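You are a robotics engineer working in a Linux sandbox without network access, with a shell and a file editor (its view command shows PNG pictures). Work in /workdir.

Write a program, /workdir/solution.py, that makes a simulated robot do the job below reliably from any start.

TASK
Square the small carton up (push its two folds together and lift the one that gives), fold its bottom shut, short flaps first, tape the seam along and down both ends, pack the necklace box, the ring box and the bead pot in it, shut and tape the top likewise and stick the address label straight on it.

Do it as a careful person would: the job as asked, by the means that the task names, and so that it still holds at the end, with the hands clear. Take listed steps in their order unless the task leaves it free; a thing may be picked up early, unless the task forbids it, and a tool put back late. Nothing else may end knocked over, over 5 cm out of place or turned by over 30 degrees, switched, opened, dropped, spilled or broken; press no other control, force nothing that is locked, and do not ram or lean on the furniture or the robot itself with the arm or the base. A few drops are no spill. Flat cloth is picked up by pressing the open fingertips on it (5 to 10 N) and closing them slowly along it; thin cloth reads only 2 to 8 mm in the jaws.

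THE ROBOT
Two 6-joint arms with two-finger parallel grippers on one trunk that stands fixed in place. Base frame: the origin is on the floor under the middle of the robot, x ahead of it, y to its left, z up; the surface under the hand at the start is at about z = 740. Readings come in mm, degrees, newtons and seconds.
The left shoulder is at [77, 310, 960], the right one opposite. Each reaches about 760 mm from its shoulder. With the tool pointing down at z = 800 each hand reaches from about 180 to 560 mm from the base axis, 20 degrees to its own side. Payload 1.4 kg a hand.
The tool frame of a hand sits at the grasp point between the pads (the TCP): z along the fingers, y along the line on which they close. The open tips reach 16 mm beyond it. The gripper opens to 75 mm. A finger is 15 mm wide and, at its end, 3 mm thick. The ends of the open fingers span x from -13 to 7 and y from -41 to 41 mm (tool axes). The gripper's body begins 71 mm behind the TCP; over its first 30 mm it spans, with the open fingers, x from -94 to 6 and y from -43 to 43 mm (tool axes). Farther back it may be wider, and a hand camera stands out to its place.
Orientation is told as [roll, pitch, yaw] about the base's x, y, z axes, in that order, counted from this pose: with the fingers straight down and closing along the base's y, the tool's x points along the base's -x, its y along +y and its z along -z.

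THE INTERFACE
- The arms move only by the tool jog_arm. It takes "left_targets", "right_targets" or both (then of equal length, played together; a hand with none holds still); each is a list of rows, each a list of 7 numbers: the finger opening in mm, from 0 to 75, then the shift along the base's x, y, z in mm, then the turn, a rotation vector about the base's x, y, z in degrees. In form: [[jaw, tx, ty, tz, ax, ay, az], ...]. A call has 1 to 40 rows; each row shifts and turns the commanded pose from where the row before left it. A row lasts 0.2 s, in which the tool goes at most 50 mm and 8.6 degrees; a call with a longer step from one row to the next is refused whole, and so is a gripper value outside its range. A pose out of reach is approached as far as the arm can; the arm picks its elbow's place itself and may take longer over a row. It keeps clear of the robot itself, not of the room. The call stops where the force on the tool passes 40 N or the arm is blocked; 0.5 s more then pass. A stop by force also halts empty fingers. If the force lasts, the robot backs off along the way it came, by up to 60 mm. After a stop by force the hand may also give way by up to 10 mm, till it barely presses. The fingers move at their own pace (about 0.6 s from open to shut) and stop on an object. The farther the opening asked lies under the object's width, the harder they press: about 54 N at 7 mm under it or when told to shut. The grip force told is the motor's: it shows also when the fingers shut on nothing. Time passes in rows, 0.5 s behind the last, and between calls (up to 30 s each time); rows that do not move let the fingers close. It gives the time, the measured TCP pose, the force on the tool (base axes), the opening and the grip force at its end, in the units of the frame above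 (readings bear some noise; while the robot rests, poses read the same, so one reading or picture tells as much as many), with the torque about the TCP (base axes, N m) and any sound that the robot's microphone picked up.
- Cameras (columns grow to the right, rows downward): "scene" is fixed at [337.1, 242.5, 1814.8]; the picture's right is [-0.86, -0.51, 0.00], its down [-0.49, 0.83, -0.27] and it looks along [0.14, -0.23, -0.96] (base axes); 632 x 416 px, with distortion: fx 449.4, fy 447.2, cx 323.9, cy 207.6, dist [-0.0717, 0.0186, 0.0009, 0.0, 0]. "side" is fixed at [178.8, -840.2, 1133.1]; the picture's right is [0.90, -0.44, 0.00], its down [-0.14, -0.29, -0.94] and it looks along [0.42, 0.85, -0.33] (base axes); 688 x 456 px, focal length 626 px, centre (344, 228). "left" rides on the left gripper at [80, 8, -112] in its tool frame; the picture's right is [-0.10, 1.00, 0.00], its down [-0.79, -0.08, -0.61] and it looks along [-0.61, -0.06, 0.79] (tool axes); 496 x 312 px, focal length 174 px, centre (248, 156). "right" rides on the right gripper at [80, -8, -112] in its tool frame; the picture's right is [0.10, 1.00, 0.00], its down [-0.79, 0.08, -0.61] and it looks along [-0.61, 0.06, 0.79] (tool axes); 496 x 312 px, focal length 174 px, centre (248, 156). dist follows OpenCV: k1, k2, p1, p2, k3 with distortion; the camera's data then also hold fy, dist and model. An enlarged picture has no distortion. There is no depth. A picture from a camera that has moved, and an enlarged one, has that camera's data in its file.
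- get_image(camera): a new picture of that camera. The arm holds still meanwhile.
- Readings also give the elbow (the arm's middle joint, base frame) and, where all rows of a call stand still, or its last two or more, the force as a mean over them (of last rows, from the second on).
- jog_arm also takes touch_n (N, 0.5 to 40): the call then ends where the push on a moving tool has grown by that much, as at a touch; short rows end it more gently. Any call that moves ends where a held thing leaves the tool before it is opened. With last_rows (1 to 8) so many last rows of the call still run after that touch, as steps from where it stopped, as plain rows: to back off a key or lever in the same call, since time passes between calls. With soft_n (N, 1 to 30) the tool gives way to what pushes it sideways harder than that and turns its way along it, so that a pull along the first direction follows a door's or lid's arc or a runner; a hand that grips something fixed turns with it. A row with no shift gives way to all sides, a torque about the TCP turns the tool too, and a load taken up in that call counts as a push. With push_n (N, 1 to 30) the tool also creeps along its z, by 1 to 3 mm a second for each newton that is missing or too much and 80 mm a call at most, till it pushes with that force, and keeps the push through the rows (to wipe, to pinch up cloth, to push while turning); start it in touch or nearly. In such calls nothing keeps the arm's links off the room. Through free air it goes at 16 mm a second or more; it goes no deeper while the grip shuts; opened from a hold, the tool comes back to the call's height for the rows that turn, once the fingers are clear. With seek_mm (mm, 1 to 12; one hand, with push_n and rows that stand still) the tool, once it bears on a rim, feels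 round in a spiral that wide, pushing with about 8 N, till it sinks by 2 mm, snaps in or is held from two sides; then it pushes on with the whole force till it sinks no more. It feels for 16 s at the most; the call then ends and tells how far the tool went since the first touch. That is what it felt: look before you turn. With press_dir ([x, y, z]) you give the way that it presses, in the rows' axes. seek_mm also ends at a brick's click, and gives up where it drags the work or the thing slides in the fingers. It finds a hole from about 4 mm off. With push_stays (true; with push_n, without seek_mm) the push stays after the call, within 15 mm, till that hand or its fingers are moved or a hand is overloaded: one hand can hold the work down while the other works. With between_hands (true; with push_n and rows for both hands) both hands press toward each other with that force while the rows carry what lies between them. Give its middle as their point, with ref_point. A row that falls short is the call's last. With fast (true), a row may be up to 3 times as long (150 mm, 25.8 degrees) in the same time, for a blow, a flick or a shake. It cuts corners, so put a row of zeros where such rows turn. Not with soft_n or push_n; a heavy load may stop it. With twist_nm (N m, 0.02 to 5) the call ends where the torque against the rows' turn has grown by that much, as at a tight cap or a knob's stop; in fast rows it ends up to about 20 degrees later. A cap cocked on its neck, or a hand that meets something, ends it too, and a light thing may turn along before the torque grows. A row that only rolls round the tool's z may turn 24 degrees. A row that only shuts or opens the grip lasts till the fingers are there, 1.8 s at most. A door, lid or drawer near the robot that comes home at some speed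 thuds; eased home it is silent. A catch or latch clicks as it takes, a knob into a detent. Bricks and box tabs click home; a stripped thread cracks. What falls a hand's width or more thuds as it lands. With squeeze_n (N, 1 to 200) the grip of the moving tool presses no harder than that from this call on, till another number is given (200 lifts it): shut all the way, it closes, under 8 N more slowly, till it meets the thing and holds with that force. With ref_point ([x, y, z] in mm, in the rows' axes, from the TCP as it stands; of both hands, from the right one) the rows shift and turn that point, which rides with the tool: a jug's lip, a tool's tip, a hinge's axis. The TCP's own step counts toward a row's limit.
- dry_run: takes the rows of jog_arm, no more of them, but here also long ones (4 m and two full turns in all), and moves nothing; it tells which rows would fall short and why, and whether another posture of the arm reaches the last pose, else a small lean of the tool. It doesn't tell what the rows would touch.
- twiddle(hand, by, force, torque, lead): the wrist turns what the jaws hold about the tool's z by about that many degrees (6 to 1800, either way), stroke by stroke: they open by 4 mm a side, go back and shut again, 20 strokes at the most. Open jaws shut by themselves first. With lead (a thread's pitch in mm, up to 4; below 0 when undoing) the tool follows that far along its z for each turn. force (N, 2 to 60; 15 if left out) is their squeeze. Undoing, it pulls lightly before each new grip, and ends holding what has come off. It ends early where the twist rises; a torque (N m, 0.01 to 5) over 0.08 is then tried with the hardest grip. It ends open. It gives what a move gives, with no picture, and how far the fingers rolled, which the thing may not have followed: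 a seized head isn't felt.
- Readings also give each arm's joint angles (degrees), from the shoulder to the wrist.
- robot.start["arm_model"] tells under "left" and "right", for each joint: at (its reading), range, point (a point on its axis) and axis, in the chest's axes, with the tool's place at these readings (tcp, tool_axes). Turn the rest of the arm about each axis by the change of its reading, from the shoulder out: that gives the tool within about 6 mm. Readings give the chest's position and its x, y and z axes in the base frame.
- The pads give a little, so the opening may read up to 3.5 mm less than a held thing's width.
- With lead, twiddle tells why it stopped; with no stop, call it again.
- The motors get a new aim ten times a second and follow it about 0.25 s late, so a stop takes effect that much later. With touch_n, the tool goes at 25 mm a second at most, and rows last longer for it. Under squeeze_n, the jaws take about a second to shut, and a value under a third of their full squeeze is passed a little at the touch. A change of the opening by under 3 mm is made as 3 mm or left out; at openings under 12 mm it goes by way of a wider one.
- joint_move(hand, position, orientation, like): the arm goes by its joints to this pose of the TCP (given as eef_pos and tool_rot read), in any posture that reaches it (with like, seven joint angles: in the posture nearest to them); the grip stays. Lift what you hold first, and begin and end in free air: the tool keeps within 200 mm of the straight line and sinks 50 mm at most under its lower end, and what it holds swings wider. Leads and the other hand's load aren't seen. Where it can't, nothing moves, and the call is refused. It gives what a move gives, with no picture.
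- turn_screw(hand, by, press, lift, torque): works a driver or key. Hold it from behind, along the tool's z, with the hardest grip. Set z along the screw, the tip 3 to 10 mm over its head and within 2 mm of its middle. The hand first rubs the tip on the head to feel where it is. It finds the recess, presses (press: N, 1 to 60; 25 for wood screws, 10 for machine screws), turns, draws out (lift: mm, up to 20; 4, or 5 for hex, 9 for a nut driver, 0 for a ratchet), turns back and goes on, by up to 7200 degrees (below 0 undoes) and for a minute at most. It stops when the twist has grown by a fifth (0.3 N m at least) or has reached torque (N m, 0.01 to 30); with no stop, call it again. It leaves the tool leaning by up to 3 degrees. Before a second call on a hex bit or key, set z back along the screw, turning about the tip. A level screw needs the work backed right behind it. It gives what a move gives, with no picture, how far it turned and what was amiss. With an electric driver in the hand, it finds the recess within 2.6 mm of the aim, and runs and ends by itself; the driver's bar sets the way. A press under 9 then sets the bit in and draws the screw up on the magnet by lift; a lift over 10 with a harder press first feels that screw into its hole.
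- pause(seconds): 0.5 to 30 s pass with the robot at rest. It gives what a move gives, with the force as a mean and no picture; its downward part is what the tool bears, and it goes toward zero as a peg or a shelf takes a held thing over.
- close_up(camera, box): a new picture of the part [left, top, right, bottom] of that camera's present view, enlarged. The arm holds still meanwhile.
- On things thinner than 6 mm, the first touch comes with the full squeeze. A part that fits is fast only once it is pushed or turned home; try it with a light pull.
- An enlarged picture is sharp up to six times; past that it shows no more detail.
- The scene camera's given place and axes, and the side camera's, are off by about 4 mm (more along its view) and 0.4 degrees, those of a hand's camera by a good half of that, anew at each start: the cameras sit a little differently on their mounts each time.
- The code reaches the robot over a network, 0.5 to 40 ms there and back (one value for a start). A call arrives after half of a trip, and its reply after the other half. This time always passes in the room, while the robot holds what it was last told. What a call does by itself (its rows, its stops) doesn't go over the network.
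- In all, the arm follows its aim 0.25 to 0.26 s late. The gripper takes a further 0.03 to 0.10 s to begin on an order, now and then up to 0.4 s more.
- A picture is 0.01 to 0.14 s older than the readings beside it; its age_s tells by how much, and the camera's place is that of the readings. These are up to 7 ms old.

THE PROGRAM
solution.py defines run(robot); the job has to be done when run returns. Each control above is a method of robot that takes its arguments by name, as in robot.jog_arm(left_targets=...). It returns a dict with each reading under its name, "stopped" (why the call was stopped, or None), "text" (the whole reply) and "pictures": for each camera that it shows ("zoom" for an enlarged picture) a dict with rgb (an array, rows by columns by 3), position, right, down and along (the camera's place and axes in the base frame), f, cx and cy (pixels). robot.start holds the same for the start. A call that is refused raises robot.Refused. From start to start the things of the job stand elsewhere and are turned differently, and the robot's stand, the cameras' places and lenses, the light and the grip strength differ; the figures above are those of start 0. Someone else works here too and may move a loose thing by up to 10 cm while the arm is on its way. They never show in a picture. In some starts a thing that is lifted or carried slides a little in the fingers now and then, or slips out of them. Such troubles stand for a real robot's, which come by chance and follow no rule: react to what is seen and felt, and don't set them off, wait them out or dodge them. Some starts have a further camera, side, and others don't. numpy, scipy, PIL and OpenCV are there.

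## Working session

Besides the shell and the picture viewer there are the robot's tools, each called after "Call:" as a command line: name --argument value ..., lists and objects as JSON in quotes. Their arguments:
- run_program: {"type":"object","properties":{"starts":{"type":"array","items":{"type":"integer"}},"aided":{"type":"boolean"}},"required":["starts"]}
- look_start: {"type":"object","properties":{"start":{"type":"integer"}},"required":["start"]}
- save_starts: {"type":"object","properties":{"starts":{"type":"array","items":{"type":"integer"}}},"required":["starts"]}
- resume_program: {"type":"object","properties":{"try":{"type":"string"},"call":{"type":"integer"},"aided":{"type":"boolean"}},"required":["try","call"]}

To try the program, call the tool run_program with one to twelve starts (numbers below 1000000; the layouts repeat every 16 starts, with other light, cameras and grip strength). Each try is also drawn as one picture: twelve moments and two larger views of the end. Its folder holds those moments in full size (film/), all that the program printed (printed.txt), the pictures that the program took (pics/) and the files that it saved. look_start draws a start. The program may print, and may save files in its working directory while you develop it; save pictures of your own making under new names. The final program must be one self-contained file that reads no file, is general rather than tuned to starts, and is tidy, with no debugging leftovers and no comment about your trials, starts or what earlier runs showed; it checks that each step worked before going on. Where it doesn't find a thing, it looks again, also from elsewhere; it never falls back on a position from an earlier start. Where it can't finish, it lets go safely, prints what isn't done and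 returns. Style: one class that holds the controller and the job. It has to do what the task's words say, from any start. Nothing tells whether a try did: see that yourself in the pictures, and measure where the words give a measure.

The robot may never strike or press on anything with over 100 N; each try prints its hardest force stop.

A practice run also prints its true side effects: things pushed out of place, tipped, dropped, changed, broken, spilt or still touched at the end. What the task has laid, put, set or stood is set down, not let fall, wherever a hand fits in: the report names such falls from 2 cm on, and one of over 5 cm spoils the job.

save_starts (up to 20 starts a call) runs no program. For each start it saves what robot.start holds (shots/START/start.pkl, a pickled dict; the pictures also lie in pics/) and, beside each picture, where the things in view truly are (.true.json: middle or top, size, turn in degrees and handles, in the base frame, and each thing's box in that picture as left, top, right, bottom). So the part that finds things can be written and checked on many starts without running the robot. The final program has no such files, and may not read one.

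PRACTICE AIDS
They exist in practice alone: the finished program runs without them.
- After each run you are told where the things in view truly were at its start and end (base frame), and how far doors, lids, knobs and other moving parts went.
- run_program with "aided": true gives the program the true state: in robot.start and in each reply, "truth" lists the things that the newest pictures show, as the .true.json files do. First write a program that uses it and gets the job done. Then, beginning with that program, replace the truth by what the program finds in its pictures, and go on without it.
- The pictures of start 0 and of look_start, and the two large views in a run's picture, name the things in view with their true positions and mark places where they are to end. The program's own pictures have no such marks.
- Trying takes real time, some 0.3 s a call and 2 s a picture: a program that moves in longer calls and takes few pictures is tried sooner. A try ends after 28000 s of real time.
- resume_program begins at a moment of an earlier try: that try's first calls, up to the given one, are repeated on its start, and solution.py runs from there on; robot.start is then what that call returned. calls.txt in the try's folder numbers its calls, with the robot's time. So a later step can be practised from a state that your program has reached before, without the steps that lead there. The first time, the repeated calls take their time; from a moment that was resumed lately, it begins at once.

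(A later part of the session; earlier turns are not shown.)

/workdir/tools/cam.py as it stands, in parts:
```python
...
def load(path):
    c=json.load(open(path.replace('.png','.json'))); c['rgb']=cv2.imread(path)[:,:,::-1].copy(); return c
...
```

```bash
cd /workdir; cat dev/t0.py dev/t1.py dev/t2.py
```

```text
def square(c):
    t=c.truth['small carton']; o=vec(*t['centre'][:2],740); Q=turn(Z,t['yaw']+90); ex=-Q@Y
    RL=lambda lean:Q@turn(Y,-10)@turn(X,-lean)@DOWN; RR=lambda over:Q@turn(Y,-15)@turn(X,-5-over)@DOWN
    a=o-ex*115; b=o+ex*255
    c.move(touch(a+Z*100,RL(38)),touch(b+Z*100,RR(0)))
    c.move(touch(a+Z*8,RL(38)),touch(b+Z*8,RR(0)),speed=100)
    c.move(touch(a,RL(38),push=-5*Z),touch(b,RR(0),push=-2*Z),speed=25)
    a=o-ex*101+Z; b=o+ex*243
    c.move(touch(a,RL(38),push=ex*8-Z*5),touch(b,RR(0),push=-ex*8-Z),speed=30)
    def arc(th,F,V=0):
        d=ex*(204+140*cos(th))+Z*(140*sin(th)-3); u=unit(d)
        return touch(a,RL(np.interp(th,[60,105],[38,48])),push=u*F-Z*(6+F*.1)),touch(a+d,RR(min(th,100)*.05),push=-u*F-Z*V)
    c.move(*arc(11,9),speed=40); d0=np.linalg.norm(c.tip('left')-c.tip('right'))
    c.move(*arc(11,26),speed=60,rest=2)
    c.move(*zip(*[arc(*w) for w in ((14,18),(22,11),(40,8))]),speed=60,rest=1); log('shortened',d0-np.linalg.norm(c.tip('left')-c.tip('right')))
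    c.move(*zip(*[arc(*w) for w in ((60,4),(75,2),(90,2),(70,1),(50,0),(28,0))]),speed=100)
    RN=Q@turn(Y,-15)@turn(X,35)@DOWN
    def notch(th,H,V,off=NONE): return touch(o+ex*(48+140*cos(th))+Z*(8+140*sin(th))+off,RN,45,-ex*H-Z*V,at=vec(0,22,16))
    B=o+ex*(103+140*cos(33))+Z*(5+140*sin(33)); over=lambda k:touch(B-RN[:,2]*k,RN,70)
    c.move(right=[c.shifted('right',ex*30),over(40)],speed=150); log('rest',c.wall(o))
    c.move(right=over(-20),speed=80)
    c.move(touch(a,RL(38),push=ex*4-Z*6),[notch(*w) for w in ((33,1,0),(45,2,0),(65,2,1),(80,2,3),(92,2,6))],speed=80)
    c.move([c.slack('left'),touch(a-RL(38)[:,2]*220,RL(38))])
    c.move(right=[notch(*w) for w in ((105,1,6),(120,0,5),(131,0,6))],speed=80,rest=2)
    c.peek('side',o+ex*50+Z*50,350); log(135,c.ang()); c.show(hands=['right'])
    c.move(right=[notch(120,0,1),notch(105,0,0),notch(90,0,0,ex*3),notch(80,0,0,Z*6+ex*10),notch(80,0,0,Z*50+ex*40)],speed=60)
    c.peek('side',o+ex*50+Z*50,350); log('free',c.ang())
def slide(c,goal,yaw1):
    t=c.truth['small carton']; o=vec(*t['centre'][:2],740); yaw0=t['yaw']
    def ways(s,gap,h,F,V):
        yaw=yaw0+(yaw1-yaw0)*s; ex=vec(cos(yaw),sin(yaw),0); f=np.cross(Z,ex); p=o+(vec(*goal,740)-o)*s+ex*70
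        u,half=(ex,174) if yaw0<-45 else (-f,126); Q=turn(Z,heading(u)+90)@turn(Y,-15)
        return touch(p-u*(half+gap)+Z*h,Q@turn(X,-8)@DOWN,0,u*F-Z*V),touch(p+u*(half+gap)+Z*h,Q@turn(X,8)@DOWN,0,-u*F-Z*V)
    c.move(*ways(0,14,90,0,0)); c.move(*ways(0,14,8,0,0),speed=100); c.move(*ways(0,14,0,0,4),speed=25); c.move(*ways(0,0,0,6,4),speed=40); c.show('held')
    c.move(*zip(*[ways(s,0,0,6,3) for s in (.25,.5,.75,1)]),speed=80,rest=1); c.show('slid'); c.move(*zip(ways(1,0,1,0,0),ways(1,20,5,0,0),ways(1,20,60,0,0)),speed=80)
    c.peek('side',vec(*goal,740),400); log(c.ang())
def flip(c,o,ex,h0,h1,goal,yaw1,sense=1):
    """turn by 90 about the seam; sense 1: the top goes away from the robot"""
    yaw0=heading(ex)
    def ways(a,centre,gap,F):
        yaw=yaw0+(yaw1-yaw0)*a/90; ex=vec(cos(yaw),sin(yaw),0); f=np.cross(Z,ex); ax=-ex
        p=48+a if sense>0 else 138-a
        z=cos(65)*(turn(ax,p)@f)+sin(65)*ex
        RR=turn(ax,-20)@turn(f,38)@np.column_stack([-f,ax,-Z])
        return touch(centre-ex*(103.5+gap),axes(z,-ex),60,ex*F,at=vec(-7,0,16)),touch(centre+ex*(103.5+gap)+Z*6,RR,0,-ex*F,at=vec(3,3,16))
    c0=vec(*o[:2],740+h0); c1=vec(*goal[:2],740+h1)
    L,R=ways(0,c0+Z*120,40,0); c.move(c.swing('left',L),c.swing('right',R))
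    c.move(*zip(ways(0,c0,25,0),ways(0,c0,8,0)),speed=120); c.move(*ways(0,c0,0,7),speed=30,rest=1); c.show('held'); c.peek('side',c0,400); log(c.ang())
    def at(a):
        p=c0+(c1-c0)*a/90; p[2]=740+h0*cos(a)+h1*sin(a)+16; return ways(a,p,0,7)
    for a in (0,7,15,30,45,60,75,90):
        c.move(*at(a),speed=60); c.peek('side',c0+Z*30,400); log(a,c.ang()[:70]); c.show()
        if c.truth['small carton']['centre'][2]<745 and a>5: return
    c.move(*ways(90,c1-Z*2,0,7),speed=30); c.move(*zip(ways(90,c1,0,0),ways(90,c1,15,0)),speed=60); c.move(*zip(ways(90,c1,40,0),ways(90,c1+Z*140,60,0)),speed=150); c.peek('side',c0,400); log('set',c.ang())
def stand(c,o,ex,goal,yaw1):
    """lying on its side -> on its far flaps"""
    yaw0=heading(ex)
    def way(a,centre,jaw,back=0):
        yaw=yaw0+(yaw1-yaw0)*min(a,90)/90; ex=vec(cos(yaw),sin(yaw),0); f=np.cross(Z,ex); T=turn(-ex,a)
        return touch(centre+T@(-f*(102+back)+Z*(72+back*.25)-ex*20),turn(-ex,a+15)@axes(cos(60)*f+sin(60)*ex,f),jaw,at=vec(0,0,12))
    c0=vec(*o[:2],740+73); c1=vec(*goal,740+122.5)
    c.move(c.swing('left',way(0,c0+Z*90,50,50)),c.swing('right',touch(vec(330,-380,980),turn(Y,-20)@DOWN)))
    c.move([way(0,c0,50,45),way(0,c0,50)],speed=100,rest=1); c.show('at',['left']); c.peek('side',c0,400)
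    c.move(way(0,c0,0),rest=4); c.show('shut',['left']); c.peek('side',c0,400); log(c.ang())
    def at(a):
        p=c0+(c1-c0)*a/90; p[2]=740+73*cos(a)+122.5*sin(a)+np.interp(a,[0,20,90],[10,25,25]); return way(a,p,0)
    for aa in ((0,15,30,45),(60,75,90)):
        c.move([at(a) for a in aa],speed=120); c.peek('side',c0+Z*50,400); log(aa[-1],c.ang()); c.show('',['left'])
    c.move(way(90,c1,0),speed=30,rest=2); c.peek('side',c0+Z*50,400); log('down',c.ang())
    c.move(way(90,c1,50),rest=2); c.move([way(90,c1,50,60),way(90,c1,50,100)]); c.peek('side',c0+Z*50,400); log('free',c.ang())
def stand(c,o,ex,goal,yaw1):
    """lying on its side -> on its far flaps; keeps the pinch"""
    yaw0=heading(ex)
    def way(a,centre,jaw,back=0):
        yaw=yaw0+(yaw1-yaw0)*min(a,90)/90; ex=vec(cos(yaw),sin(yaw),0); f=np.cross(Z,ex); T=turn(-ex,a)
        return touch(centre+T@(-f*(102+back)+Z*(72+back*.1)-ex*20),turn(-ex,a+15*(1-a/90))@axes(cos(60)*f+sin(60)*ex,f),jaw,at=vec(0,0,12))
    c0=vec(*o[:2],740+73); c1=vec(*goal,740+122.5)
    c.move(c.swing('left',way(0,c0+Z*90,50,50)),c.swing('right',touch(vec(330,-380,980),turn(Y,-20)@DOWN)))
    c.move([way(0,c0,50,45),way(0,c0,50)],speed=100,rest=1)
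    c.move(way(0,c0,0),rest=4); c.show('shut',['left'])
    def at(a):
        p=c0+(c1-c0)*a/90; p[2]=740+73*cos(a)+122.5*sin(a)+np.interp(a,[0,20,90],[10,25,20]); return way(a,p,0)
    c.move([at(a) for a in range(0,91,15)],speed=120)
    c.move(way(90,c1,0)._replace(force=-4*Z),speed=30,rest=2); c.peek('side',c0+Z*50,400); log('down',c.ang()); c.show('',['left'])
def hinges(c,end='bottom'):
    T=c.truth; PL,PR=(vec(*T[f'small carton {s} {end} flap']['pivot']) for s in ('left','right')); ex=unit((PR-PL)*vec(1,1,0)); return PL,PR,ex,np.cross(Z,ex)
def top(c,end='bottom'):
    PL,PR,ex,f=hinges(c,end); return (PL+PR)/2+Z*7,ex,f
def longs(c,o,ex,f,steps=((0,1),(10,5),(20,7.5),(30,7.5),(45,6),(60,5),(75,5))):
    RL=axes(turn(ex,-18)@(-Z*cos(40)+ex*sin(40)),-ex); RR=axes(turn(ex,35)@-Z,-ex)
    def ways(a,r=54,F=0,up=0):
        out=[]
        for s,R in ((-1,RL),(1,RR)):
            d=s*f*sin(a)+Z*cos(a); n=s*f*cos(a)-Z*sin(a)
            out.append(touch(o-Z*3.5-s*f*70+d*r-n*6+Z*up-s*ex*-max(0,a-45)*.5,R,0,n*F))
        return out
    L,R=ways(-18,55,0,50); c.move(c.swing('left',L),c.swing('right',R)); c.move(*ways(-18,55),speed=100,rest=1); c.show('at')
    for a,F in steps:
        c.move(*ways(a,55,F),speed=40,rest=1); c.peek('side' if a!=45 else 'scene',o,400); log(a,c.ang()[:-20],-vec(*c.read['right_ft_force']))
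    c.move(*zip(*[ways(a,55,0) for a in (60,40,20)]),speed=60); c.move(*ways(10,55,0,40)); c.peek('side',o,400); log('free',c.ang())
def hold(c,o,ex,f,at=-55,V=12):
    R=axes(-Z*cos(35)+ex*sin(35),-ex); w=lambda h,jaw,F=0:touch(o+ex*at+Z*h,R,jaw,-Z*F)
    c.move(c.swing('left',w(70,75)),c.swing('right',touch(vec(380,-450,920),turn(Y,-20)@DOWN,50)))
    c.move([w(40,75),w(20,75,6),w(12,50,8),w(0,40,V)],speed=40,rest=2); c.peek('side',o,400); log('held',c.ang()); c.show('',['left'])
def grip(beta,flip,X):
    z=vec(sin(beta),cos(beta),0); y=-Z if flip else Z
    return vec(X,8,35),np.column_stack([np.cross(y,z),y,z])
def gun_axes(sx,e):
    Xg=sx*cos(e)-Z*sin(e); Yg=np.cross(Z,sx); return np.column_stack([Xg,Yg,np.cross(Xg,Yg)])
def gun_rest(t):
    Q=turn(Z,t['yaw']); return vec(*t['centre'])+Q@vec(142,-52,0),np.column_stack([Q@X,-Z,Q@Y])
def gun_way(g,roller,G,push=NONE,W=4.7,jaw=0):
    p=roller+G@g[0]; return Way(p,G@g[1],jaw,push+W*Z,(np.cross(roller-p,push)+np.cross(roller+G@vec(-130,0,45)-p,W*Z))/1000)
def take_gun(c):
    c.pic('right'); o,G=gun_rest(c.truth['red tape gun']); g=grip(10,0,-195); w=lambda h,jaw,W=0,G=G,o=o:gun_way(g,o+Z*h,G,W=W,jaw=jaw)
    c.move(right=c.swing('right',w(70,55))); c.move(right=w(-2,55),speed=100); c.move(right=w(-2,0),rest=4); c.move(right=w(22,0,4.7),speed=50)
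    G2=turn(Z,35)@G; o2=o+G@g[0]-G2@g[0]; c.move(right=w(22,0,4.7,G2,o2)); c.move(right=w(0,0,2,G2,o2),speed=30); c.move(right=w(0,55,0,G2,o2),rest=3); c.move(right=w(80,55,0,G2,o2))
    c.pic('right'); o,G=gun_rest(c.truth['red tape gun']); g=grip(15,1,-190); w=lambda h,jaw,W=0:gun_way(g,o+Z*h,G,W=W,jaw=jaw)
    c.move(right=c.swing('right',w(80,55))); c.move(right=w(-3,55),speed=100); c.move(right=w(-3,0),rest=4); c.show('grip',['right'])
    c.pic('right'); o,G=gun_rest(c.truth['red tape gun']); p,R=c.pose('right'); g=(G.T@(p-o),G.T@R); log('g',g[0],turn_vector(g[1]@grip(15,1,0)[1].T))
    c.move(right=gun_way(g,o+Z*120,G),speed=100); return g
def longs(c,o,ex,f):
    RH=axes(turn(ex,33)@-Z,-f); hold=lambda h:touch(o-f*12+Z*h,RH,75)
    def pinch(s,a,jaw,V=0,back=0,M=0):
        T=turn(ex,s*a); z=-Z*cos(70)+ex*sin(70); R=T@axes(z,-Z)
        w=touch(o-Z*3.5+s*f*70+T@(Z*54+s*f*2-z*back)-ex*82,R,jaw,-Z*V,at=vec(0,0,12)); return w._replace(torque=w.torque+s*ex*M)
    c.move(c.swing('left',pinch(1,0,45,0,60)),c.swing('right',hold(110))); c.move(pinch(1,0,45),hold(-10),speed=100,rest=1); c.peek('scene',o,400); log('at',c.ang()[:-20]); c.show()
    c.move(pinch(1,0,0),rest=3); c.move(pinch(1,0,0,7),speed=40)
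    c.move([pinch(1,a,0,7,0,M) for a,M in ((15,.3),(30,.15),(45,0))],speed=60,spin=30,rest=1); c.peek('side',o,400); log(45,c.ang()[:-20]); c.show()
    c.move(right=[touch(o-f*30+Z*110,RH,75),touch(vec(380,-450,1000),turn(Y,-20)@DOWN,50)])
    c.move([pinch(1,a,0,5) for a in (60,84)],speed=60,spin=30,rest=2); c.peek('side',o,400); log(80,c.ang()[:-20]); c.show('',['left'])
    c.move([pinch(1,60,0,3),pinch(1,42,0,0)]); c.move(pinch(1,42,40),rest=1); c.move(pinch(1,42,40,0,45)); c.peek('scene',o,400); log('free',c.ang()[:-20])
    c.move([pinch(-1,0,45,0,45),pinch(-1,0,45)],speed=120,rest=1); c.move(pinch(-1,0,0),rest=3); c.move(pinch(-1,0,0,7),speed=40)
    c.move([pinch(-1,a,0,V,0,M) for a,V,M in ((15,7,.3),(30,7,.15),(45,7,0),(60,5,0),(84,5,0))],speed=60,spin=30,rest=2); c.peek('side',o,400); log(80,c.ang()[:-20]); c.show('',['left'])
    c.move([pinch(-1,60,0,3),pinch(-1,42,0,0)]); c.move(pinch(-1,42,30),rest=1); c.move(pinch(-1,42,30,0,45)); c.peek('scene',o,400); log('free',c.ang()[:-20])
class Tape:
    def __init__(s,c,g,o,ex): s.c,s.g,s.o,s.ex,s.f=c,g,o,ex,np.cross(Z,ex); s.seen=set(c.truth)
    def at(t,s,e,F,gap=0,drag=0,side=0):
        """s: path length from the right edge (below 0: down the first wall)"""
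        arc=19; o,ex,f=t.o,t.ex,t.f
        if s<0: P,n=o+ex*103.5+Z*s,ex
        elif s<arc: P,n=o+ex*103.5,ex*cos(90*s/arc)+Z*sin(90*s/arc)
        elif s<arc+207: P,n=o+ex*(103.5-s+arc),Z
        elif s<2*arc+207: a=90*(s-arc-207)/arc; P,n=o-ex*103.5,Z*cos(a)-ex*sin(a)
        else: P,n=o-ex*103.5-Z*(s-2*arc-207),-ex
        return gun_way(t.g,P+n*(12+gap)+f*side,gun_axes(ex,e),-n*F+np.cross(n,f)*drag)
    def go(t,tag,ways,left=None,cam='side',**kw):
        c,g,o,ex,f=t.c,t.g,t.o,t.ex,t.f
        ok=c.move(left,ways,**{'speed':40,'rest':1,**kw}); p,R=c.pose('right'); G=R@g[1].T; d=p-G@g[0]-o; F=-vec(*c.read['right_ft_force'])-Z*4.7
        if cam: c.peek(cam,o+ex*(d@ex)*.6,260)
        log(tag,ok,f'roller al={d@ex:.0f} f={d@f:.0f} z={d[2]:.0f} e={np.degrees(np.arctan2(-G[2,0],G[:,0]@ex)):.0f} F={F@ex:.1f},{F@f:.1f},{F[2]:.1f}',c.ang()[:-26] if cam else '')
        for k in set(c.truth)-t.seen: log('   NEW',c.truth[k])
def park_gun(c,g,centre=(549,-513),yaw=40):
    o,G=gun_rest({'centre':[*centre,769],'yaw':yaw}); w=lambda h,jaw=0,W=4.7:gun_way(g,o+Z*h,G,W=W,jaw=jaw)
    c.move(right=c.swing('right',w(120))); c.move(right=w(15),speed=100); c.move(right=w(0,0,2),speed=25,rest=1); c.move(right=w(0,55,0),rest=3); c.move(right=w(90,55,0))
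def flip(c,o,ex,goal,yaw1):
    yaw0=heading(ex); H=(105,73.5,70)
    def place(s):
        yaw=yaw0+(yaw1-yaw0)*min(s,1); return o+(goal-o)*min(s,1),vec(cos(yaw),sin(yaw),0)
    def ways(k,a,up,gap,F,gapR=None):
        p,ex=place(k+a/90); f=np.cross(Z,ex); p=vec(p[0],p[1],740+H[k]*cos(a)+H[k+1]*sin(a)+up)
        z=cos(63)*(turn(-ex,48+a)@f)+sin(63)*ex; RR=turn(ex,50)@turn(f,30)@np.column_stack([-f,-ex,-Z])
        return touch(p-ex*(103.5+gap),axes(z,-ex),56,ex*F,at=vec(-7,0,16)),touch(p+ex*(103.5+(gap if gapR is None else gapR)),RR,0,-ex*F,at=vec(0,3,16))
    L,R=ways(0,0,110,40,0); c.move(c.swing('left',L),c.swing('right',R))
    for k in (0,1):
        c.move(*zip(ways(k,0,0,30,0),ways(k,0,0,8,0)),speed=120); c.move(*ways(k,0,0,0,7),speed=30,rest=1); c.show('held'); c.peek('side',goal,400); log(c.ang()[:60])
        c.move(*ways(k,0,14,0,7),speed=50)
        for aa in ((15,30,45),(60,75,90)):
            c.move(*zip(*[ways(k,a,14,0,7) for a in aa]),speed=80,spin=30); c.peek('side',goal+Z*30,400); log(aa[-1],c.ang()[:60]); c.show()
        c.move(*ways(k,90,-3,0,7),speed=30,rest=1); c.move(*zip(ways(k,90,0,0,0),ways(k,90,0,30,0)),speed=60); c.peek('side',goal,400); log('set',c.ang())
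    c.move(*ways(1,90,140,60,0),speed=150)
def flip(c,o,ex,goal,yaw1):
    yaw0=heading(ex)
    def ways(s,a,up,gap,F):
        yaw=yaw0+(yaw1-yaw0)*s; p=o+(goal-o)*s; ex=vec(cos(yaw),sin(yaw),0); f=np.cross(Z,ex); p=vec(p[0],p[1],740+110*cos(a)+73.5*sin(a)+up)
        lean=np.interp(yaw,[-72,-55,-45],[48,36,28]); tilt=np.interp(yaw,[-72,-50],[42,56])
        z=cos(63)*(turn(-ex,48+a)@f)+sin(63)*ex; RR=turn(ex,tilt)@turn(f,lean)@np.column_stack([-f,-ex,-Z])
        return touch(p-ex*(103.5+gap),axes(z,-ex),56,ex*F,at=vec(-7,0,16)),touch(p+ex*(103.5+gap),RR,0,-ex*F,at=vec(0,3,16))
    L,R=ways(0,0,90,30,0); c.move(c.swing('left',L),c.swing('right',R))
    c.move(*zip(ways(0,0,0,20,0),ways(0,0,0,8,0)),speed=120); c.move(*ways(0,0,0,0,4),speed=30,rest=1); c.show('held'); c.peek('side',goal,400); log(c.ang()[:60])
    c.move(*zip(*[ways(s,0,2,0,4) for s in (.25,.5,.75,1)]),speed=60,rest=1); c.move(*ways(1,0,0,6,0),speed=60); c.move(*ways(1,0,0,0,8),speed=40,rest=1);  c.show('held'); c.peek('side',goal,400); log(c.ang()[:60])
    c.move(*ways(1,0,14,0,8),speed=50)
    for aa in ((15,30,45),(60,75,90)):
        c.move(*zip(*[ways(1,a,14,0,8) for a in aa]),speed=80,spin=30); c.peek('side',goal+Z*30,400); log(aa[-1],c.ang()[:60]); c.show()
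    c.move(*ways(1,90,-3,0,8),speed=30,rest=1); c.move(*zip(ways(1,90,0,0,0),ways(1,90,0,30,0)),speed=60); c.peek('side',goal,400); log('set',c.ang())
    c.move(*ways(1,90,140,50,0),speed=150)
def stand(c,o,ex,goal,yaw1,h1=122.5):
    yaw0=heading(ex)
    def way(a,centre,jaw,back=0):
        yaw=yaw0+(yaw1-yaw0)*min(a,90)/90; ex=vec(cos(yaw),sin(yaw),0); f=np.cross(Z,ex); T=turn(-ex,a)
        return touch(centre+T@(-f*(102+back)+Z*(72+back*.1)-ex*20),turn(-ex,a+15*(1-a/90))@axes(cos(60)*f+sin(60)*ex,f),jaw,at=vec(0,0,12))
    c0=vec(*o[:2],740+73); c1=vec(*goal,740+h1)
    c.move(c.swing('left',way(0,c0+Z*90,50,50)),c.swing('right',touch(vec(330,-380,980),turn(Y,-20)@DOWN)))
    c.move([way(0,c0,50,45),way(0,c0,50)],speed=100,rest=1)
    c.move(way(0,c0,0),rest=4); c.show('shut',['left'])
    def at(a):
        p=c0+(c1-c0)*a/90; p[2]=740+73*cos(a)+h1*sin(a)+np.interp(a,[0,20,90],[10,25,20]); return way(a,p,0)
    c.move([at(a) for a in range(0,91,15)],speed=120); c.peek('side',c0+Z*50,400); log('air',c.ang()[:60])
    c.move(way(90,c1,0)._replace(force=-2*Z),speed=30,rest=2); c.peek('side',c0+Z*50,400); log('down',c.ang()); c.show('',['left'])
    c.move(way(90,c1,50),rest=2); c.move(c.shifted('left',Z*70))
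def roll(c,p,ex,lift,goal,yaw1,h1,lean,F=5):
    """p: the axle's middle"""
    yaw0=heading(ex)
    def ways(s,h,gap,F):
        yaw=yaw0+(yaw1-yaw0)*s; q=p+(vec(*goal,0)-p)*s; ex=vec(cos(yaw),sin(yaw),0); f=np.cross(Z,ex); q[2]=740+h
        RL=axes(vec(cos(-62),sin(-62),0)*cos(42)-Z*sin(42),-Z); RR=turn(ex,55)@turn(f,min(lean,-yaw-15))@np.column_stack([-f,-ex,-Z])
        return touch(q-ex*(103.5+gap),RL,0,ex*F,at=vec(-7,0,16)),touch(q+ex*(103.5+gap),RR,0,-ex*F,at=vec(0,3,16))
    h0=p[2]-740
    if np.linalg.norm(c.tip('left')-p)>200:
        L,R=ways(0,h0+70,15,0); c.move(c.swing('left',L),c.swing('right',R))
    c.move(*zip(ways(0,h0,20,0),ways(0,h0,8,0)),speed=120); c.move(*ways(0,h0,0,F),speed=30,rest=1); c.show('held'); c.peek('side',p,400); log(c.ang()[:60])
    c.move(*ways(.3,(h0+lift)/2,0,F),speed=40); c.peek('side',p,400); log('half',c.ang()[:60])
    c.move(*ways(1,lift,0,F),speed=40,rest=4); c.peek('side',p,400); log('up',c.ang()[:60])
    c.move(*ways(1,h1-3,0,F),speed=30,rest=1); c.move(*zip(ways(1,h1,0,0),ways(1,h1,20,0)),speed=60); c.peek('side',p,400); log('set',c.ang())
    return ways
def chuck(p,yaw,gap,F,lean=40):
    ex=vec(cos(yaw),sin(yaw),0); f=np.cross(Z,ex); lean=min(lean,np.interp(yaw,[-70,-52,-30],[46,35,15])); hd=min(yaw,-58)
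    RL=axes(vec(cos(hd),sin(hd),0)*cos(35)-Z*sin(35),-f); RR=turn(ex,np.interp(yaw,[-70,-50],[45,55]))@turn(f,lean)@np.column_stack([-f,-ex,-Z])
    return touch(p-ex*(103.5+gap),RL,0,ex*F,at=vec(0,3,16)),touch(p+ex*(103.5+gap),RR,0,-ex*F,at=vec(0,3,16))
def carry(c,p,yaw,q,yaw1,F=5,**kw):
    c.move(*zip(*[chuck(p+(q-p)*s,yaw+(yaw1-yaw)*s,0,F) for s in (.25,.5,.75,1)]),**{'speed':50,**kw})
def seize(c,p,yaw,F=5):
    c.move(*zip(chuck(p,yaw,18,0),chuck(p,yaw,8,0)),speed=120); c.move(*chuck(p,yaw,0,F),speed=30,rest=1)
def unhand(c,p,yaw): c.move(*zip(chuck(p,yaw,0,0),chuck(p,yaw,18,0)),speed=60)
def roll(c,p,yaw,lift,q,yaw1):
    seize(c,p,yaw); c.show('held'); c.peek('side',p,400); log(c.ang()[:60]); m=(p+q)/2; m[2]=740+lift
    carry(c,p,yaw,m,yaw,speed=40,rest=4); c.peek('side',p,400); log('up',c.ang()[:60]); c.show()
    carry(c,m,yaw,vec(*q[:2],m[2]-20),yaw1); c.move(*chuck(q-Z*3,yaw1,0,5),speed=30,rest=1); c.show(); unhand(c,q,yaw1); c.peek('side',p,400); log('set',c.ang()[:60])
def roll(c,o,yaw,F=8):
    f=vec(-sin(yaw),cos(yaw),0); at=lambda s,h:vec(*(o+f*s)[:2],740+h)
    seize(c,at(-38,128),yaw,F); c.show('held')
    c.move(*zip(*[chuck(at(s,h),yaw,0,F) for s,h in ((-38,160),(-38,177),(-15,168),(10,152),(28,132),(40,110))]),speed=50,rest=1); c.show('down'); c.peek('side',o,400); log(c.ang()[:60])
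    unhand(c,at(40,111),yaw); c.move(*chuck(at(40,190),yaw,25,0))
```

View /workdir/start0/pics/000_scene.png

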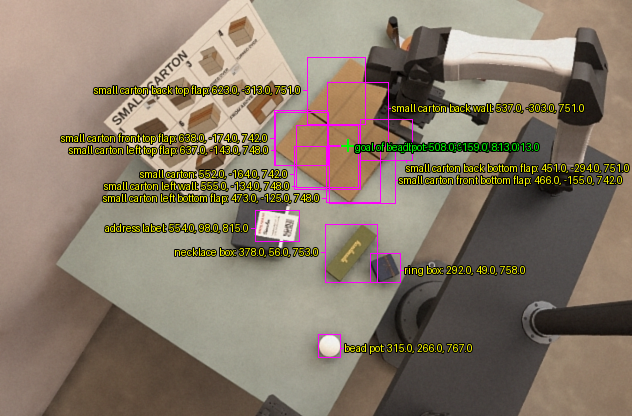

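```bash
cd /workdir; for f in e14 e16 e18 e19 e21 e23 e24; do echo "## $f"; cat dev/$f.py; done; cat tools/cam.py tools/env.py tools/topview.py; ls runs/059_start2 runs/059_start2/film; python3 -c "
import json;d=json.load(open('shots/2/pics/000_scene.true.json'));[print(x) for x in (d if isinstance(d,list) else d.items())]" | cut -c1-420
```

```text
## e14
def run(robot):
    c=Dev(robot); c.restore('up2'); PL,PR,ex,f=hinges(c); o=(PL+PR)/2
    w=turn(Z,c.truth['small carton left wall']['now'])@ex; nn=np.cross(w,Z); AT={}
    def ways(a,r=58,F=0,up=0):
        out=[]; u=unit(nn+(ex-nn)*np.clip(a/45,0,1)); w=np.cross(Z,u)
        for P,s,lean,tilt,off in ((PL,1,30,20,-14),(PR,-1,3,32,14)):
            R=axes(turn(u,tilt)@(-Z*cos(lean)+s*u*sin(lean)),-w); k=np.sign(R[:,1]@u*-s); AT[s]=vec(0,18*k,16)
            d=s*u*sin(a)+Z*cos(a); n=s*u*cos(a)-Z*sin(a)
            out.append(touch(P+d*r-n*3+f*off+Z*up,R,36,n*F,at=AT[s]))
        return out
    def state():
        PL,PR,ex,f=hinges(c); s=''
        for h,P,k in (('left',PL,1),('right',PR,-1)):
            p,R=c.pose(h); d=p+R@AT[k]-P; F=-vec(*c.read[h+'_ft_force']); s+=f' {h[0]}: r={np.hypot(d@ex,d[2]):.0f} a={np.degrees(np.arctan2(k*d@ex,d[2])):.0f} s={d@f:.0f} F={k*F@ex:.1f},{-F[2]:.1f}'
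        return s+f' slid={((PL+PR)/2-o)@ex:.0f}'
    L,R=ways(-15,55,0,60); c.move(c.shifted('left',Z*40)); c.move(c.swing('left',L),c.swing('right',R)); c.move(*ways(-15,58),speed=100,rest=1)
    for a,F in ((0,1),(10,3.5),(20,5.5),(30,6),(45,6),(60,6),(75,6),(90,6),(105,5),(120,5),(135,5),(140,7)):
        c.move(*ways(a,58,F),speed=40,rest=1); c.peek('side' if a!=60 else 'scene',o,400); log(a,c.ang()[24:-28],state())
        if c.truth['small carton left wall']['now']<55: return
    c.move(*zip(*[ways(a,55,0) for a in (120,100,80,60,40)]),speed=60); c.move(*ways(30,55,0,50)); c.peek('side',o,400); c.pic('scene'); log('free',c.ang()); c.save('short2')
## e16
def run(robot):
    c=Dev(robot); c.restore('short2'); o,ex,f=top(c); longs(c,o,ex,f); c.pic('scene'); o,ex,f=top(c); c.save('long2')
    hold(c,o,ex,f); g=take_gun(c); c.pic('scene'); log(c.ang()); c.save('gun2',g=g)
## e18
def run(robot):
    c=Dev(robot); g=c.restore('near2')['g']; o,ex,f=top(c); t=Tape(c,g,o,ex); at,go=t.at,t.go
    R=axes(-Z*cos(38)+ex*sin(38),-ex); w=lambda al,h,jaw,F=0,H=0:touch(o+ex*al+Z*h,R,jaw,-Z*F+ex*H); A=10
    lag=lambda h:f"lag={np.linalg.norm(c.asked[h][0]-c.pose(h)[0]):.0f} {np.linalg.norm(turn_vector(c.asked[h][1]@c.pose(h)[1].T)):.0f}"
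    c.move([w(-55,10,60,4),w(-55,60,75),w(A,60,75)],speed=80); c.move([w(A,40,75),w(A,20,75,6),w(A,12,50,8),w(A,0,40,13)],speed=50,rest=2); c.show('held',['left']); log(lag('left')); c.save('held3',g=g)
    go('touch',[at(-55,88,0,6),at(-55,88,0)],speed=25,cam=None)
    go('press',[at(-55,88,5)],w(A,0,40,13,3),speed=60,cam=None); log(lag('left'),lag('right'))
    go('5N',[at(-15,88,5,0,2)]); c.save('wall3',g=g)
    for s,F in ((-8,4),(-2,3),(4,2.5),(8,2.5),(12,2.5),(16,2.5),(20,2.5)):
        c.move(w(A,0,40,13,F*.6),gun_way(g,o+ex*115.5+Z*s,gun_axes(ex,88),-ex*F+Z*2),speed=40,rest=1); p,Rr=c.pose('right'); G=Rr@g[1].T; d=p-G@g[0]-o; log(s,f'al={d@ex:.0f} f={d@f:.0f} z={d[2]:.0f}')
        if d@ex<105: break
    go('top',[at(24,88,7,0,2),at(48,88,8,0,2)],w(A,0,40,13,1)); c.save('tape2',g=g); c.peek('side',o+ex*103-Z*20,120)
    RL=axes(turn(Z,-30)@(-Z*cos(48)+ex*sin(48)),-Z); u=lambda h,F=0,H=0:touch(o+ex*0+f*56+Z*h,RL,0,-Z*F+ex*H)
    c.move([w(A,0,40),w(A,25,40),u(25)],speed=100); c.peek('scene',o,260); log('let go',c.ang()); c.move([u(5),u(0,11)],speed=40,rest=1); c.show('side',['left']); log(lag('left')); c.save('side3',g=g)
    go('mid',[at(120,65,7,0,2)],cam='scene')
    go('end',[at(215,38,7,0,2)],cam='side'); c.save('end3',g=g)
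## e19
def run(robot):
    c=Dev(robot); g=c.restore('tape2')['g']; o,ex,f=top(c); t=Tape(c,g,o,ex); at,go=t.at,t.go
    R=axes(-Z*cos(38)+ex*sin(38),-ex); w=lambda al,h,jaw,F=0,H=0:touch(o+ex*al+Z*h,R,jaw,-Z*F+ex*H); A=10
    lag=lambda h:f"lag={np.linalg.norm(c.asked[h][0]-c.pose(h)[0]):.0f} {np.linalg.norm(turn_vector(c.asked[h][1]@c.pose(h)[1].T)):.0f}"
    RL=axes(turn(Z,-30)@(-Z*cos(48)+ex*sin(48)),-Z); u=lambda h,F=0,H=0,out=0:touch(o+ex*10+f*(52+out)+Z*h,RL,0,-Z*F+ex*H)
    c.move([w(A,0,40),w(A,25,40),u(25,out=50)],speed=100)
    go('mid',[at(120,65,8,0,2)],cam='scene')
    go('mid2',[at(175,50,8,0,2)],cam='side'); c.save('mid4',g=g)
    c.move([u(25),u(5),u(0,11)],speed=40,rest=1); c.show('side',['left']); log(lag('left')); c.peek('scene',o,300)
    go('end',[at(215,36,7,0,2)],cam='side'); c.save('end4',g=g)
    for s,F in ((226,5),(232,4),(238,4),(245,4),(255,4),(275,4),(295,4)):
        go(s,[at(s,36,F,0,2)],u(0,11,-F*np.clip((s-226)/19,0,1)*.7),cam='side' if s in (245,295) else None)
    c.save('down4',g=g)
    for e in (45,55,65): go(e,[at(297,e,3,0,2)],cam='side' if e==65 else None)
    go('off',[at(297,65,0,30)]); c.pic('scene')
## e21
def run(robot):
    c=Dev(robot); g=c.restore('over5')['g']; o,ex,f=top(c); t=Tape(c,g,o,ex); at,go=t.at,t.go
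    RL=axes(turn(Z,-30)@(-Z*cos(48)+ex*sin(48)),-Z); u=lambda h,F=0,H=0,out=0:touch(o+ex*10+f*(52+out)+Z*h,RL,0,-Z*F+ex*H)
    wall=lambda z,F,e=36,drag=1.5:gun_way(g,o-ex*115.5+Z*z,gun_axes(ex,e),ex*F-Z*drag)
    go('in',[wall(-16,1.5)],cam=None)
    go('push',[wall(-18,6.5)],u(0,11,0),cam=None)
    for z in (-30,-42,-55): go(z,[wall(z,6.5)],cam='side')
    for e in (45,55): go(e,[wall(-55,5,e)],cam=None)
    go('off',[wall(-55,0,55,0),at(297,55,0,30)],u(0,11),cam=None)
    c.move(c.slack('left')); c.move(c.shifted('left',Z*40+f*40)); c.move(c.swing('left',touch(vec(420,200,950),turn(Y,-20)@DOWN,50)))
    c.move(right=c.shifted('right',Z*110)); c.move(right=c.swing('right',gun_way(g,vec(600,-420,960),gun_axes(vec(.9,-.44,0),30))))
    c.save('taped',g=g)
    P=o-ex*104-Z*40; R=axes(-Z*cos(20)+ex*sin(20),-ex)
    c.move(c.swing('left',touch(P-ex*40+Z*40,R,75))); c.peek('left',P,160)
## e23
def run(robot):
    c=Dev(robot); c.restore('straight'); o,ex,up=c.true_frame() if 0 else (vec(464,-155,861),vec(cos(-64),sin(-64),0),0)
    roll(c,o,heading(ex)); c.pic('scene'); o,ex,up=c.true_frame(); log(o,ex,up); c.save('lying')
    stand(c,o,ex,(445,-160),-52,54); c.pic('scene'); log(*c.true_frame()); c.save('upright')
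## e24
def run(robot):
    c=Dev(robot); c.restore('lying'); c.pic('scene'); o,ex,up=c.true_frame(); f=np.cross(Z,ex); c.show('start'); log(c.read['left_joint angles'],joints_for('left',*c.asked['left'])[0])
    f1=vec(cos(38),sin(38),0); goal=vec(445,-160,0)
    try: w=roll(c,vec(*(o+up*42)[:2],740+65),ex,135,(goal-f1*8)[:2],-52,96,35)
    except Trouble: c.show('stop'); log(c.read['text']); c.pic('side'); c.pic('left'); return
    c.move(c.shifted('left',Z*120-ex*30),c.shifted('right',Z*60-f*120)); c.pic('scene'); log(*c.true_frame()); c.save('upright')
import numpy as np, cv2, json
def load(path):
    c=json.load(open(path.replace('.png','.json'))); c['rgb']=cv2.imread(path)[:,:,::-1].copy(); return c
def project(c,P):
    P=np.asarray(P,float); d=P-np.array(c['position'])
    z=d@np.array(c['along']); x=d@np.array(c['right'])/z; y=d@np.array(c['down'])/z
    if c.get('dist') is not None:
        k1,k2,p1,p2,k3=c['dist']; r2=x*x+y*y; k=1+k1*r2+k2*r2*r2+k3*r2**3
        x,y=x*k+2*p1*x*y+p2*(r2+2*x*x), y*k+p1*(r2+2*y*y)+2*p2*x*y
    return np.stack([c['cx']+c['f']*x, c['cy']+c.get('fy',c['f'])*y],-1)
def ray(c,uv):
    u,v=uv; x=(u-c['cx'])/c['f']; y=(v-c['cy'])/c.get('fy',c['f'])
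    if c.get('dist') is not None:
        K=np.array([[c['f'],0,c['cx']],[0,c['fy'],c['cy']],[0,0,1]])
        x,y=cv2.undistortPoints(np.array([[[u,v]]],float),K,np.array(c['dist'],float))[0,0]
    d=np.array(c['along'])+x*np.array(c['right'])+y*np.array(c['down']); return d/np.linalg.norm(d)
def onz(c,uv,z):
    d=ray(c,uv); p=np.array(c['position']); return p+d*(z-p[2])/d[2]
def top(c,z,x0,x1,y0,y1,res=2.0,grid=100):
    xs=np.arange(x1,x0,-res); ys=np.arange(y1,y0,-res)
    X,Y=np.meshgrid(xs,ys,indexing='ij'); uv=project(c,np.stack([X,Y,np.full_like(X,z)],-1)).astype(np.float32)-0.5
    im=cv2.remap(c['rgb'][:,:,::-1],uv[...,0],uv[...,1],cv2.INTER_LINEAR)
    if grid:
        o=im.copy()
        for x in range(int(np.ceil(x0/grid))*grid,int(x1),grid):
            r=int(round((x1-x)/res)); cv2.line(o,(0,r),(o.shape[1],r),(255,255,255),1); cv2.putText(im,str(x),(2,r-2),0,0.35,(0,255,255),1)
        for y in range(int(np.ceil(y0/grid))*grid,int(y1),grid):
            r=int(round((y1-y)/res)); cv2.line(o,(r,0),(r,o.shape[0]),(255,255,255),1); cv2.putText(im,str(y),(r+2,im.shape[0]-4),0,0.35,(0,255,255),1)
        im=cv2.addWeighted(im,0.75,o,0.25,0)
    return im
import glob
src=''.join(open(f).read() for f in sorted(glob.glob('/workdir/src/[0-8]*.py')))
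exec(src)
np.set_printoptions(precision=1, suppress=True, linewidth=170)
import pickle,sys,cv2,numpy as np
sys.path.insert(0,'tools'); from mont import mont
def proj(c,P):
    d=P-c['position']; x=(d@c['right'])/(d@c['along']); y=(d@c['down'])/(d@c['along'])
    if 'dist' in c and c['dist'] is not None:
        k1,k2,p1,p2,k3=c['dist']; r=x*x+y*y; s=1+k1*r+k2*r*r+k3*r**3; x,y=x*s+2*p1*x*y+p2*(r+2*x*x),y*s+p1*(r+2*y*y)+2*p2*x*y
    return c['cx']+c['f']*x,c['cy']+c.get('fy',c['f'])*y
ims=[]
S=2.8
for s in range(16):
    c=pickle.load(open(f'shots/{s}/start.pkl','rb'))['pictures']['scene']
    xs=np.arange(900,100,-S); ys=np.arange(520,-780,-S); P=np.stack(np.broadcast_arrays(xs[:,None],ys[None,:],740.),-1)
    u,v=proj(c,P); im=cv2.remap(c['rgb'][...,::-1].copy(),u.astype('f4'),v.astype('f4'),cv2.INTER_LINEAR)
    px=lambda x,y:(int((520-y)/S),int((900-x)/S))
    for b in (300,-300): cv2.circle(im,px(60,b),int(480/S),(255,255,0),1)
    a=np.radians(-50); ex=np.array([np.cos(a),np.sin(a)]); f=np.array([-ex[1],ex[0]])
    cv2.polylines(im,[np.array([px(*(np.array([450,-150])+i*103*ex+j*73*f)) for i,j in ((1,1),(1,-1),(-1,-1),(-1,1))])],True,(0,0,255),1)
    ims.append(im)
mont(ims,'view/a.png',4,1,[str(i) for i in range(16)])
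runs/059_start2:
calls.txt
film
film.png
log.txt
pics
printed.txt
solution.py

runs/059_start2/film:
00_257s.png
01_272s.png
02_272s.png
03_272s.png
04_272s.png
05_282s.png
06_282s.png
07_298s.png
08_298s.png
09_300s.png
10_300s.png
11_300s.png
('time_s', 0.0)
('things', [{'name': 'small carton', 'centre': [438.0, -122.0, 742.0], 'size': [200.0, 101.0, 4.0], 'yaw': -90.0, 'tilt': 0, 'foot_top_z': [740.0, 743.0]}, {'name': 'necklace box', 'centre': [497.0, 101.0, 753.0], 'size': [140.0, 44.0, 26.0], 'yaw': 110.0, 'tilt': 0, 'foot_top_z': [740.0, 766.0], 'box': [379, 264, 442, 310]}, {'name': 'small carton inside', 'top': [394.0, -122.0, 813.0], 'size': [188.0, 128.0], 'yaw'
```

```bash
cd /workdir; cat runs/059_start2/log.txt | cut -c1-250; ls runs/059_start2/pics; python3 tools/topview.py; python3 -c "
import json
for s in range(16):
    d=json.load(open(f'shots/{s}/pics/000_scene.true.json'))['things']; T={t['name']:t for t in d}
    print(s,*[(n[:4],T[n]['centre'][:2],T[n].get('yaw')) if n in T else (n[:4],None) for n in ('necklace box','ring box','bead pot')], [n for n in T if not n.startswith(('small carton','neck','ring','bead','address','red tape'))])
"
```

```text
#173 held l tip=[384.7 -80.1 874.1] err=[-0.5  0.   3.7] dr=0.5 F=[ 3.4 -8.1 -1. ] want=[ 3.5 -7.2  0. ] w=0.0
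#173 held r tip=[ 476.5 -266.   865.6] err=[-1.   0.1 -1.1] dr=0.7 F=[-4.8  8.2 -1.1] want=[-3.5  7.2  0. ] w=0.0
#174 down l tip=[455.2 -47.6 857.6] err=[-0.1 -1.7  5.1] dr=0.6 F=[ 4.2 -7.  -0.7] want=[ 3.5 -7.2  0. ] w=0.0
#174 down r tip=[ 552.7 -229.4  860.7] err=[ 5.1  2.5 12. ] dr=2.9 F=[-3.4  6.1 -2. ] want=[-3.5  7.2  0. ] w=0.0
c=[507.0, -137.0, 920.0] yaw=-63.0 tilt=149 wall=88.7 bot(lr
[ 531.7 -126.6  813.6] [ 0.4 -0.9  0. ] [-0.9 -0.4 -0. ]
CHECKPOINT lying 059_start2 178
#181 shut l tip=[ 435.8 -158.6  900.5] err=[ 1.1 -2.2 16. ] dr=2.4 F=[-0.7 -0.8 -2.4] want=[0. 0. 0.] w=2.6
air c=[512.0, -122.0, 805.0] yaw=-51.0 tilt=94 wall=88.7 bot(lrf
down c=[515.0, -130.0, 793.0] yaw=-51.0 tilt=89 wall=88.7 bot(lrfb)=[89.9, 89.9, 90.2, 89.5] top=[-0.0, 0.9, 2.1, 0.7]
#185  l tip=[ 492.2 -104.1  899.4] err=[ 0.6 -1.4  5.4] dr=0.9 F=[ 2.1 -1.1 -2.5] want=[ 0.  0. -2.] w=2.4
[ 460. -176.  793.] [ 0.6 -0.8  0. ] [0. 0. 1.]
CHECKPOINT upright 059_start2 188
218_scene.json
218_scene.png
222_zoom.json
222_zoom.png
225_scene.json
225_scene.png
230_zoom.json
230_zoom.png
233_zoom.json
233_zoom.png
236_scene.json
236_scene.png
0 ('neck', [378.0, 56.0], 81.0) ('ring', [292.0, 49.0], 53.0) ('bead', [315.0, 266.0], 86.0) []
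1 ('neck', [617.0, 108.0], 135.0) ('ring', [410.0, -26.0], -113.0) ('bead', [414.0, 57.0], -9.0) ['label feeder']
2 ('neck', [497.0, 101.0], 110.0) ('ring', [560.0, 265.0], 19.0) ('bead', [370.0, 194.0], -110.0) []
3 ('neck', [453.0, 86.0], -86.0) ('ring', [375.0, 43.0], -52.0) ('bead', [376.0, 126.0], 144.0) []
4 ('neck', [431.0, 43.0], 179.0) ('ring', [463.0, -61.0], 178.0) ('bead', [521.0, 140.0], 166.0) []
5 ('neck', [346.0, 379.0], -2.0) ('ring', [310.0, 113.0], -62.0) ('bead', [350.0, 215.0], -30.0) ['label feeder']
6 ('neck', [415.0, 233.0], 32.0) ('ring', [595.0, 11.0], -173.0) ('bead', [393.0, 112.0], 92.0) []
7 ('neck', [479.0, 248.0], 75.0) ('ring', [379.0, 146.0], -175.0) ('bead', [358.0, 219.0], -178.0) ['label feeder']
8 ('neck', [443.0, 192.0], -17.0) ('ring', [603.0, -40.0], 40.0) ('bead', [419.0, 3.0], -1.0) []
9 ('neck', [372.0, 102.0], 171.0) ('ring', [407.0, -34.0], -20.0) ('bead', [523.0, -90.0], 96.0) []
10 ('neck', [601.0, -38.0], 9.0) ('ring', [441.0, 187.0], -140.0) ('bead', [342.0, 143.0], -43.0) []
11 ('neck', [412.0, 84.0], 177.0) ('ring', [364.0, -50.0], 149.0) ('bead', [404.0, 210.0], 14.0) []
12 ('neck', [336.0, 152.0], 171.0) ('ring', [367.0, 334.0], 117.0) ('bead', [475.0, 218.0], -163.0) []
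13 ('neck', [490.0, 86.0], 107.0) ('ring', [362.0, 19.0], -77.0) ('bead', [619.0, -24.0], -32.0) []
14 ('neck', [420.0, 10.0], -94.0) ('ring', [277.0, -38.0], -146.0) ('bead', [398.0, 134.0], 72.0) ['label feeder']
15 ('neck', [471.0, 102.0], -90.0) ('ring', [585.0, 39.0], 108.0) ('bead', [316.0, 65.0], 53.0) []
```

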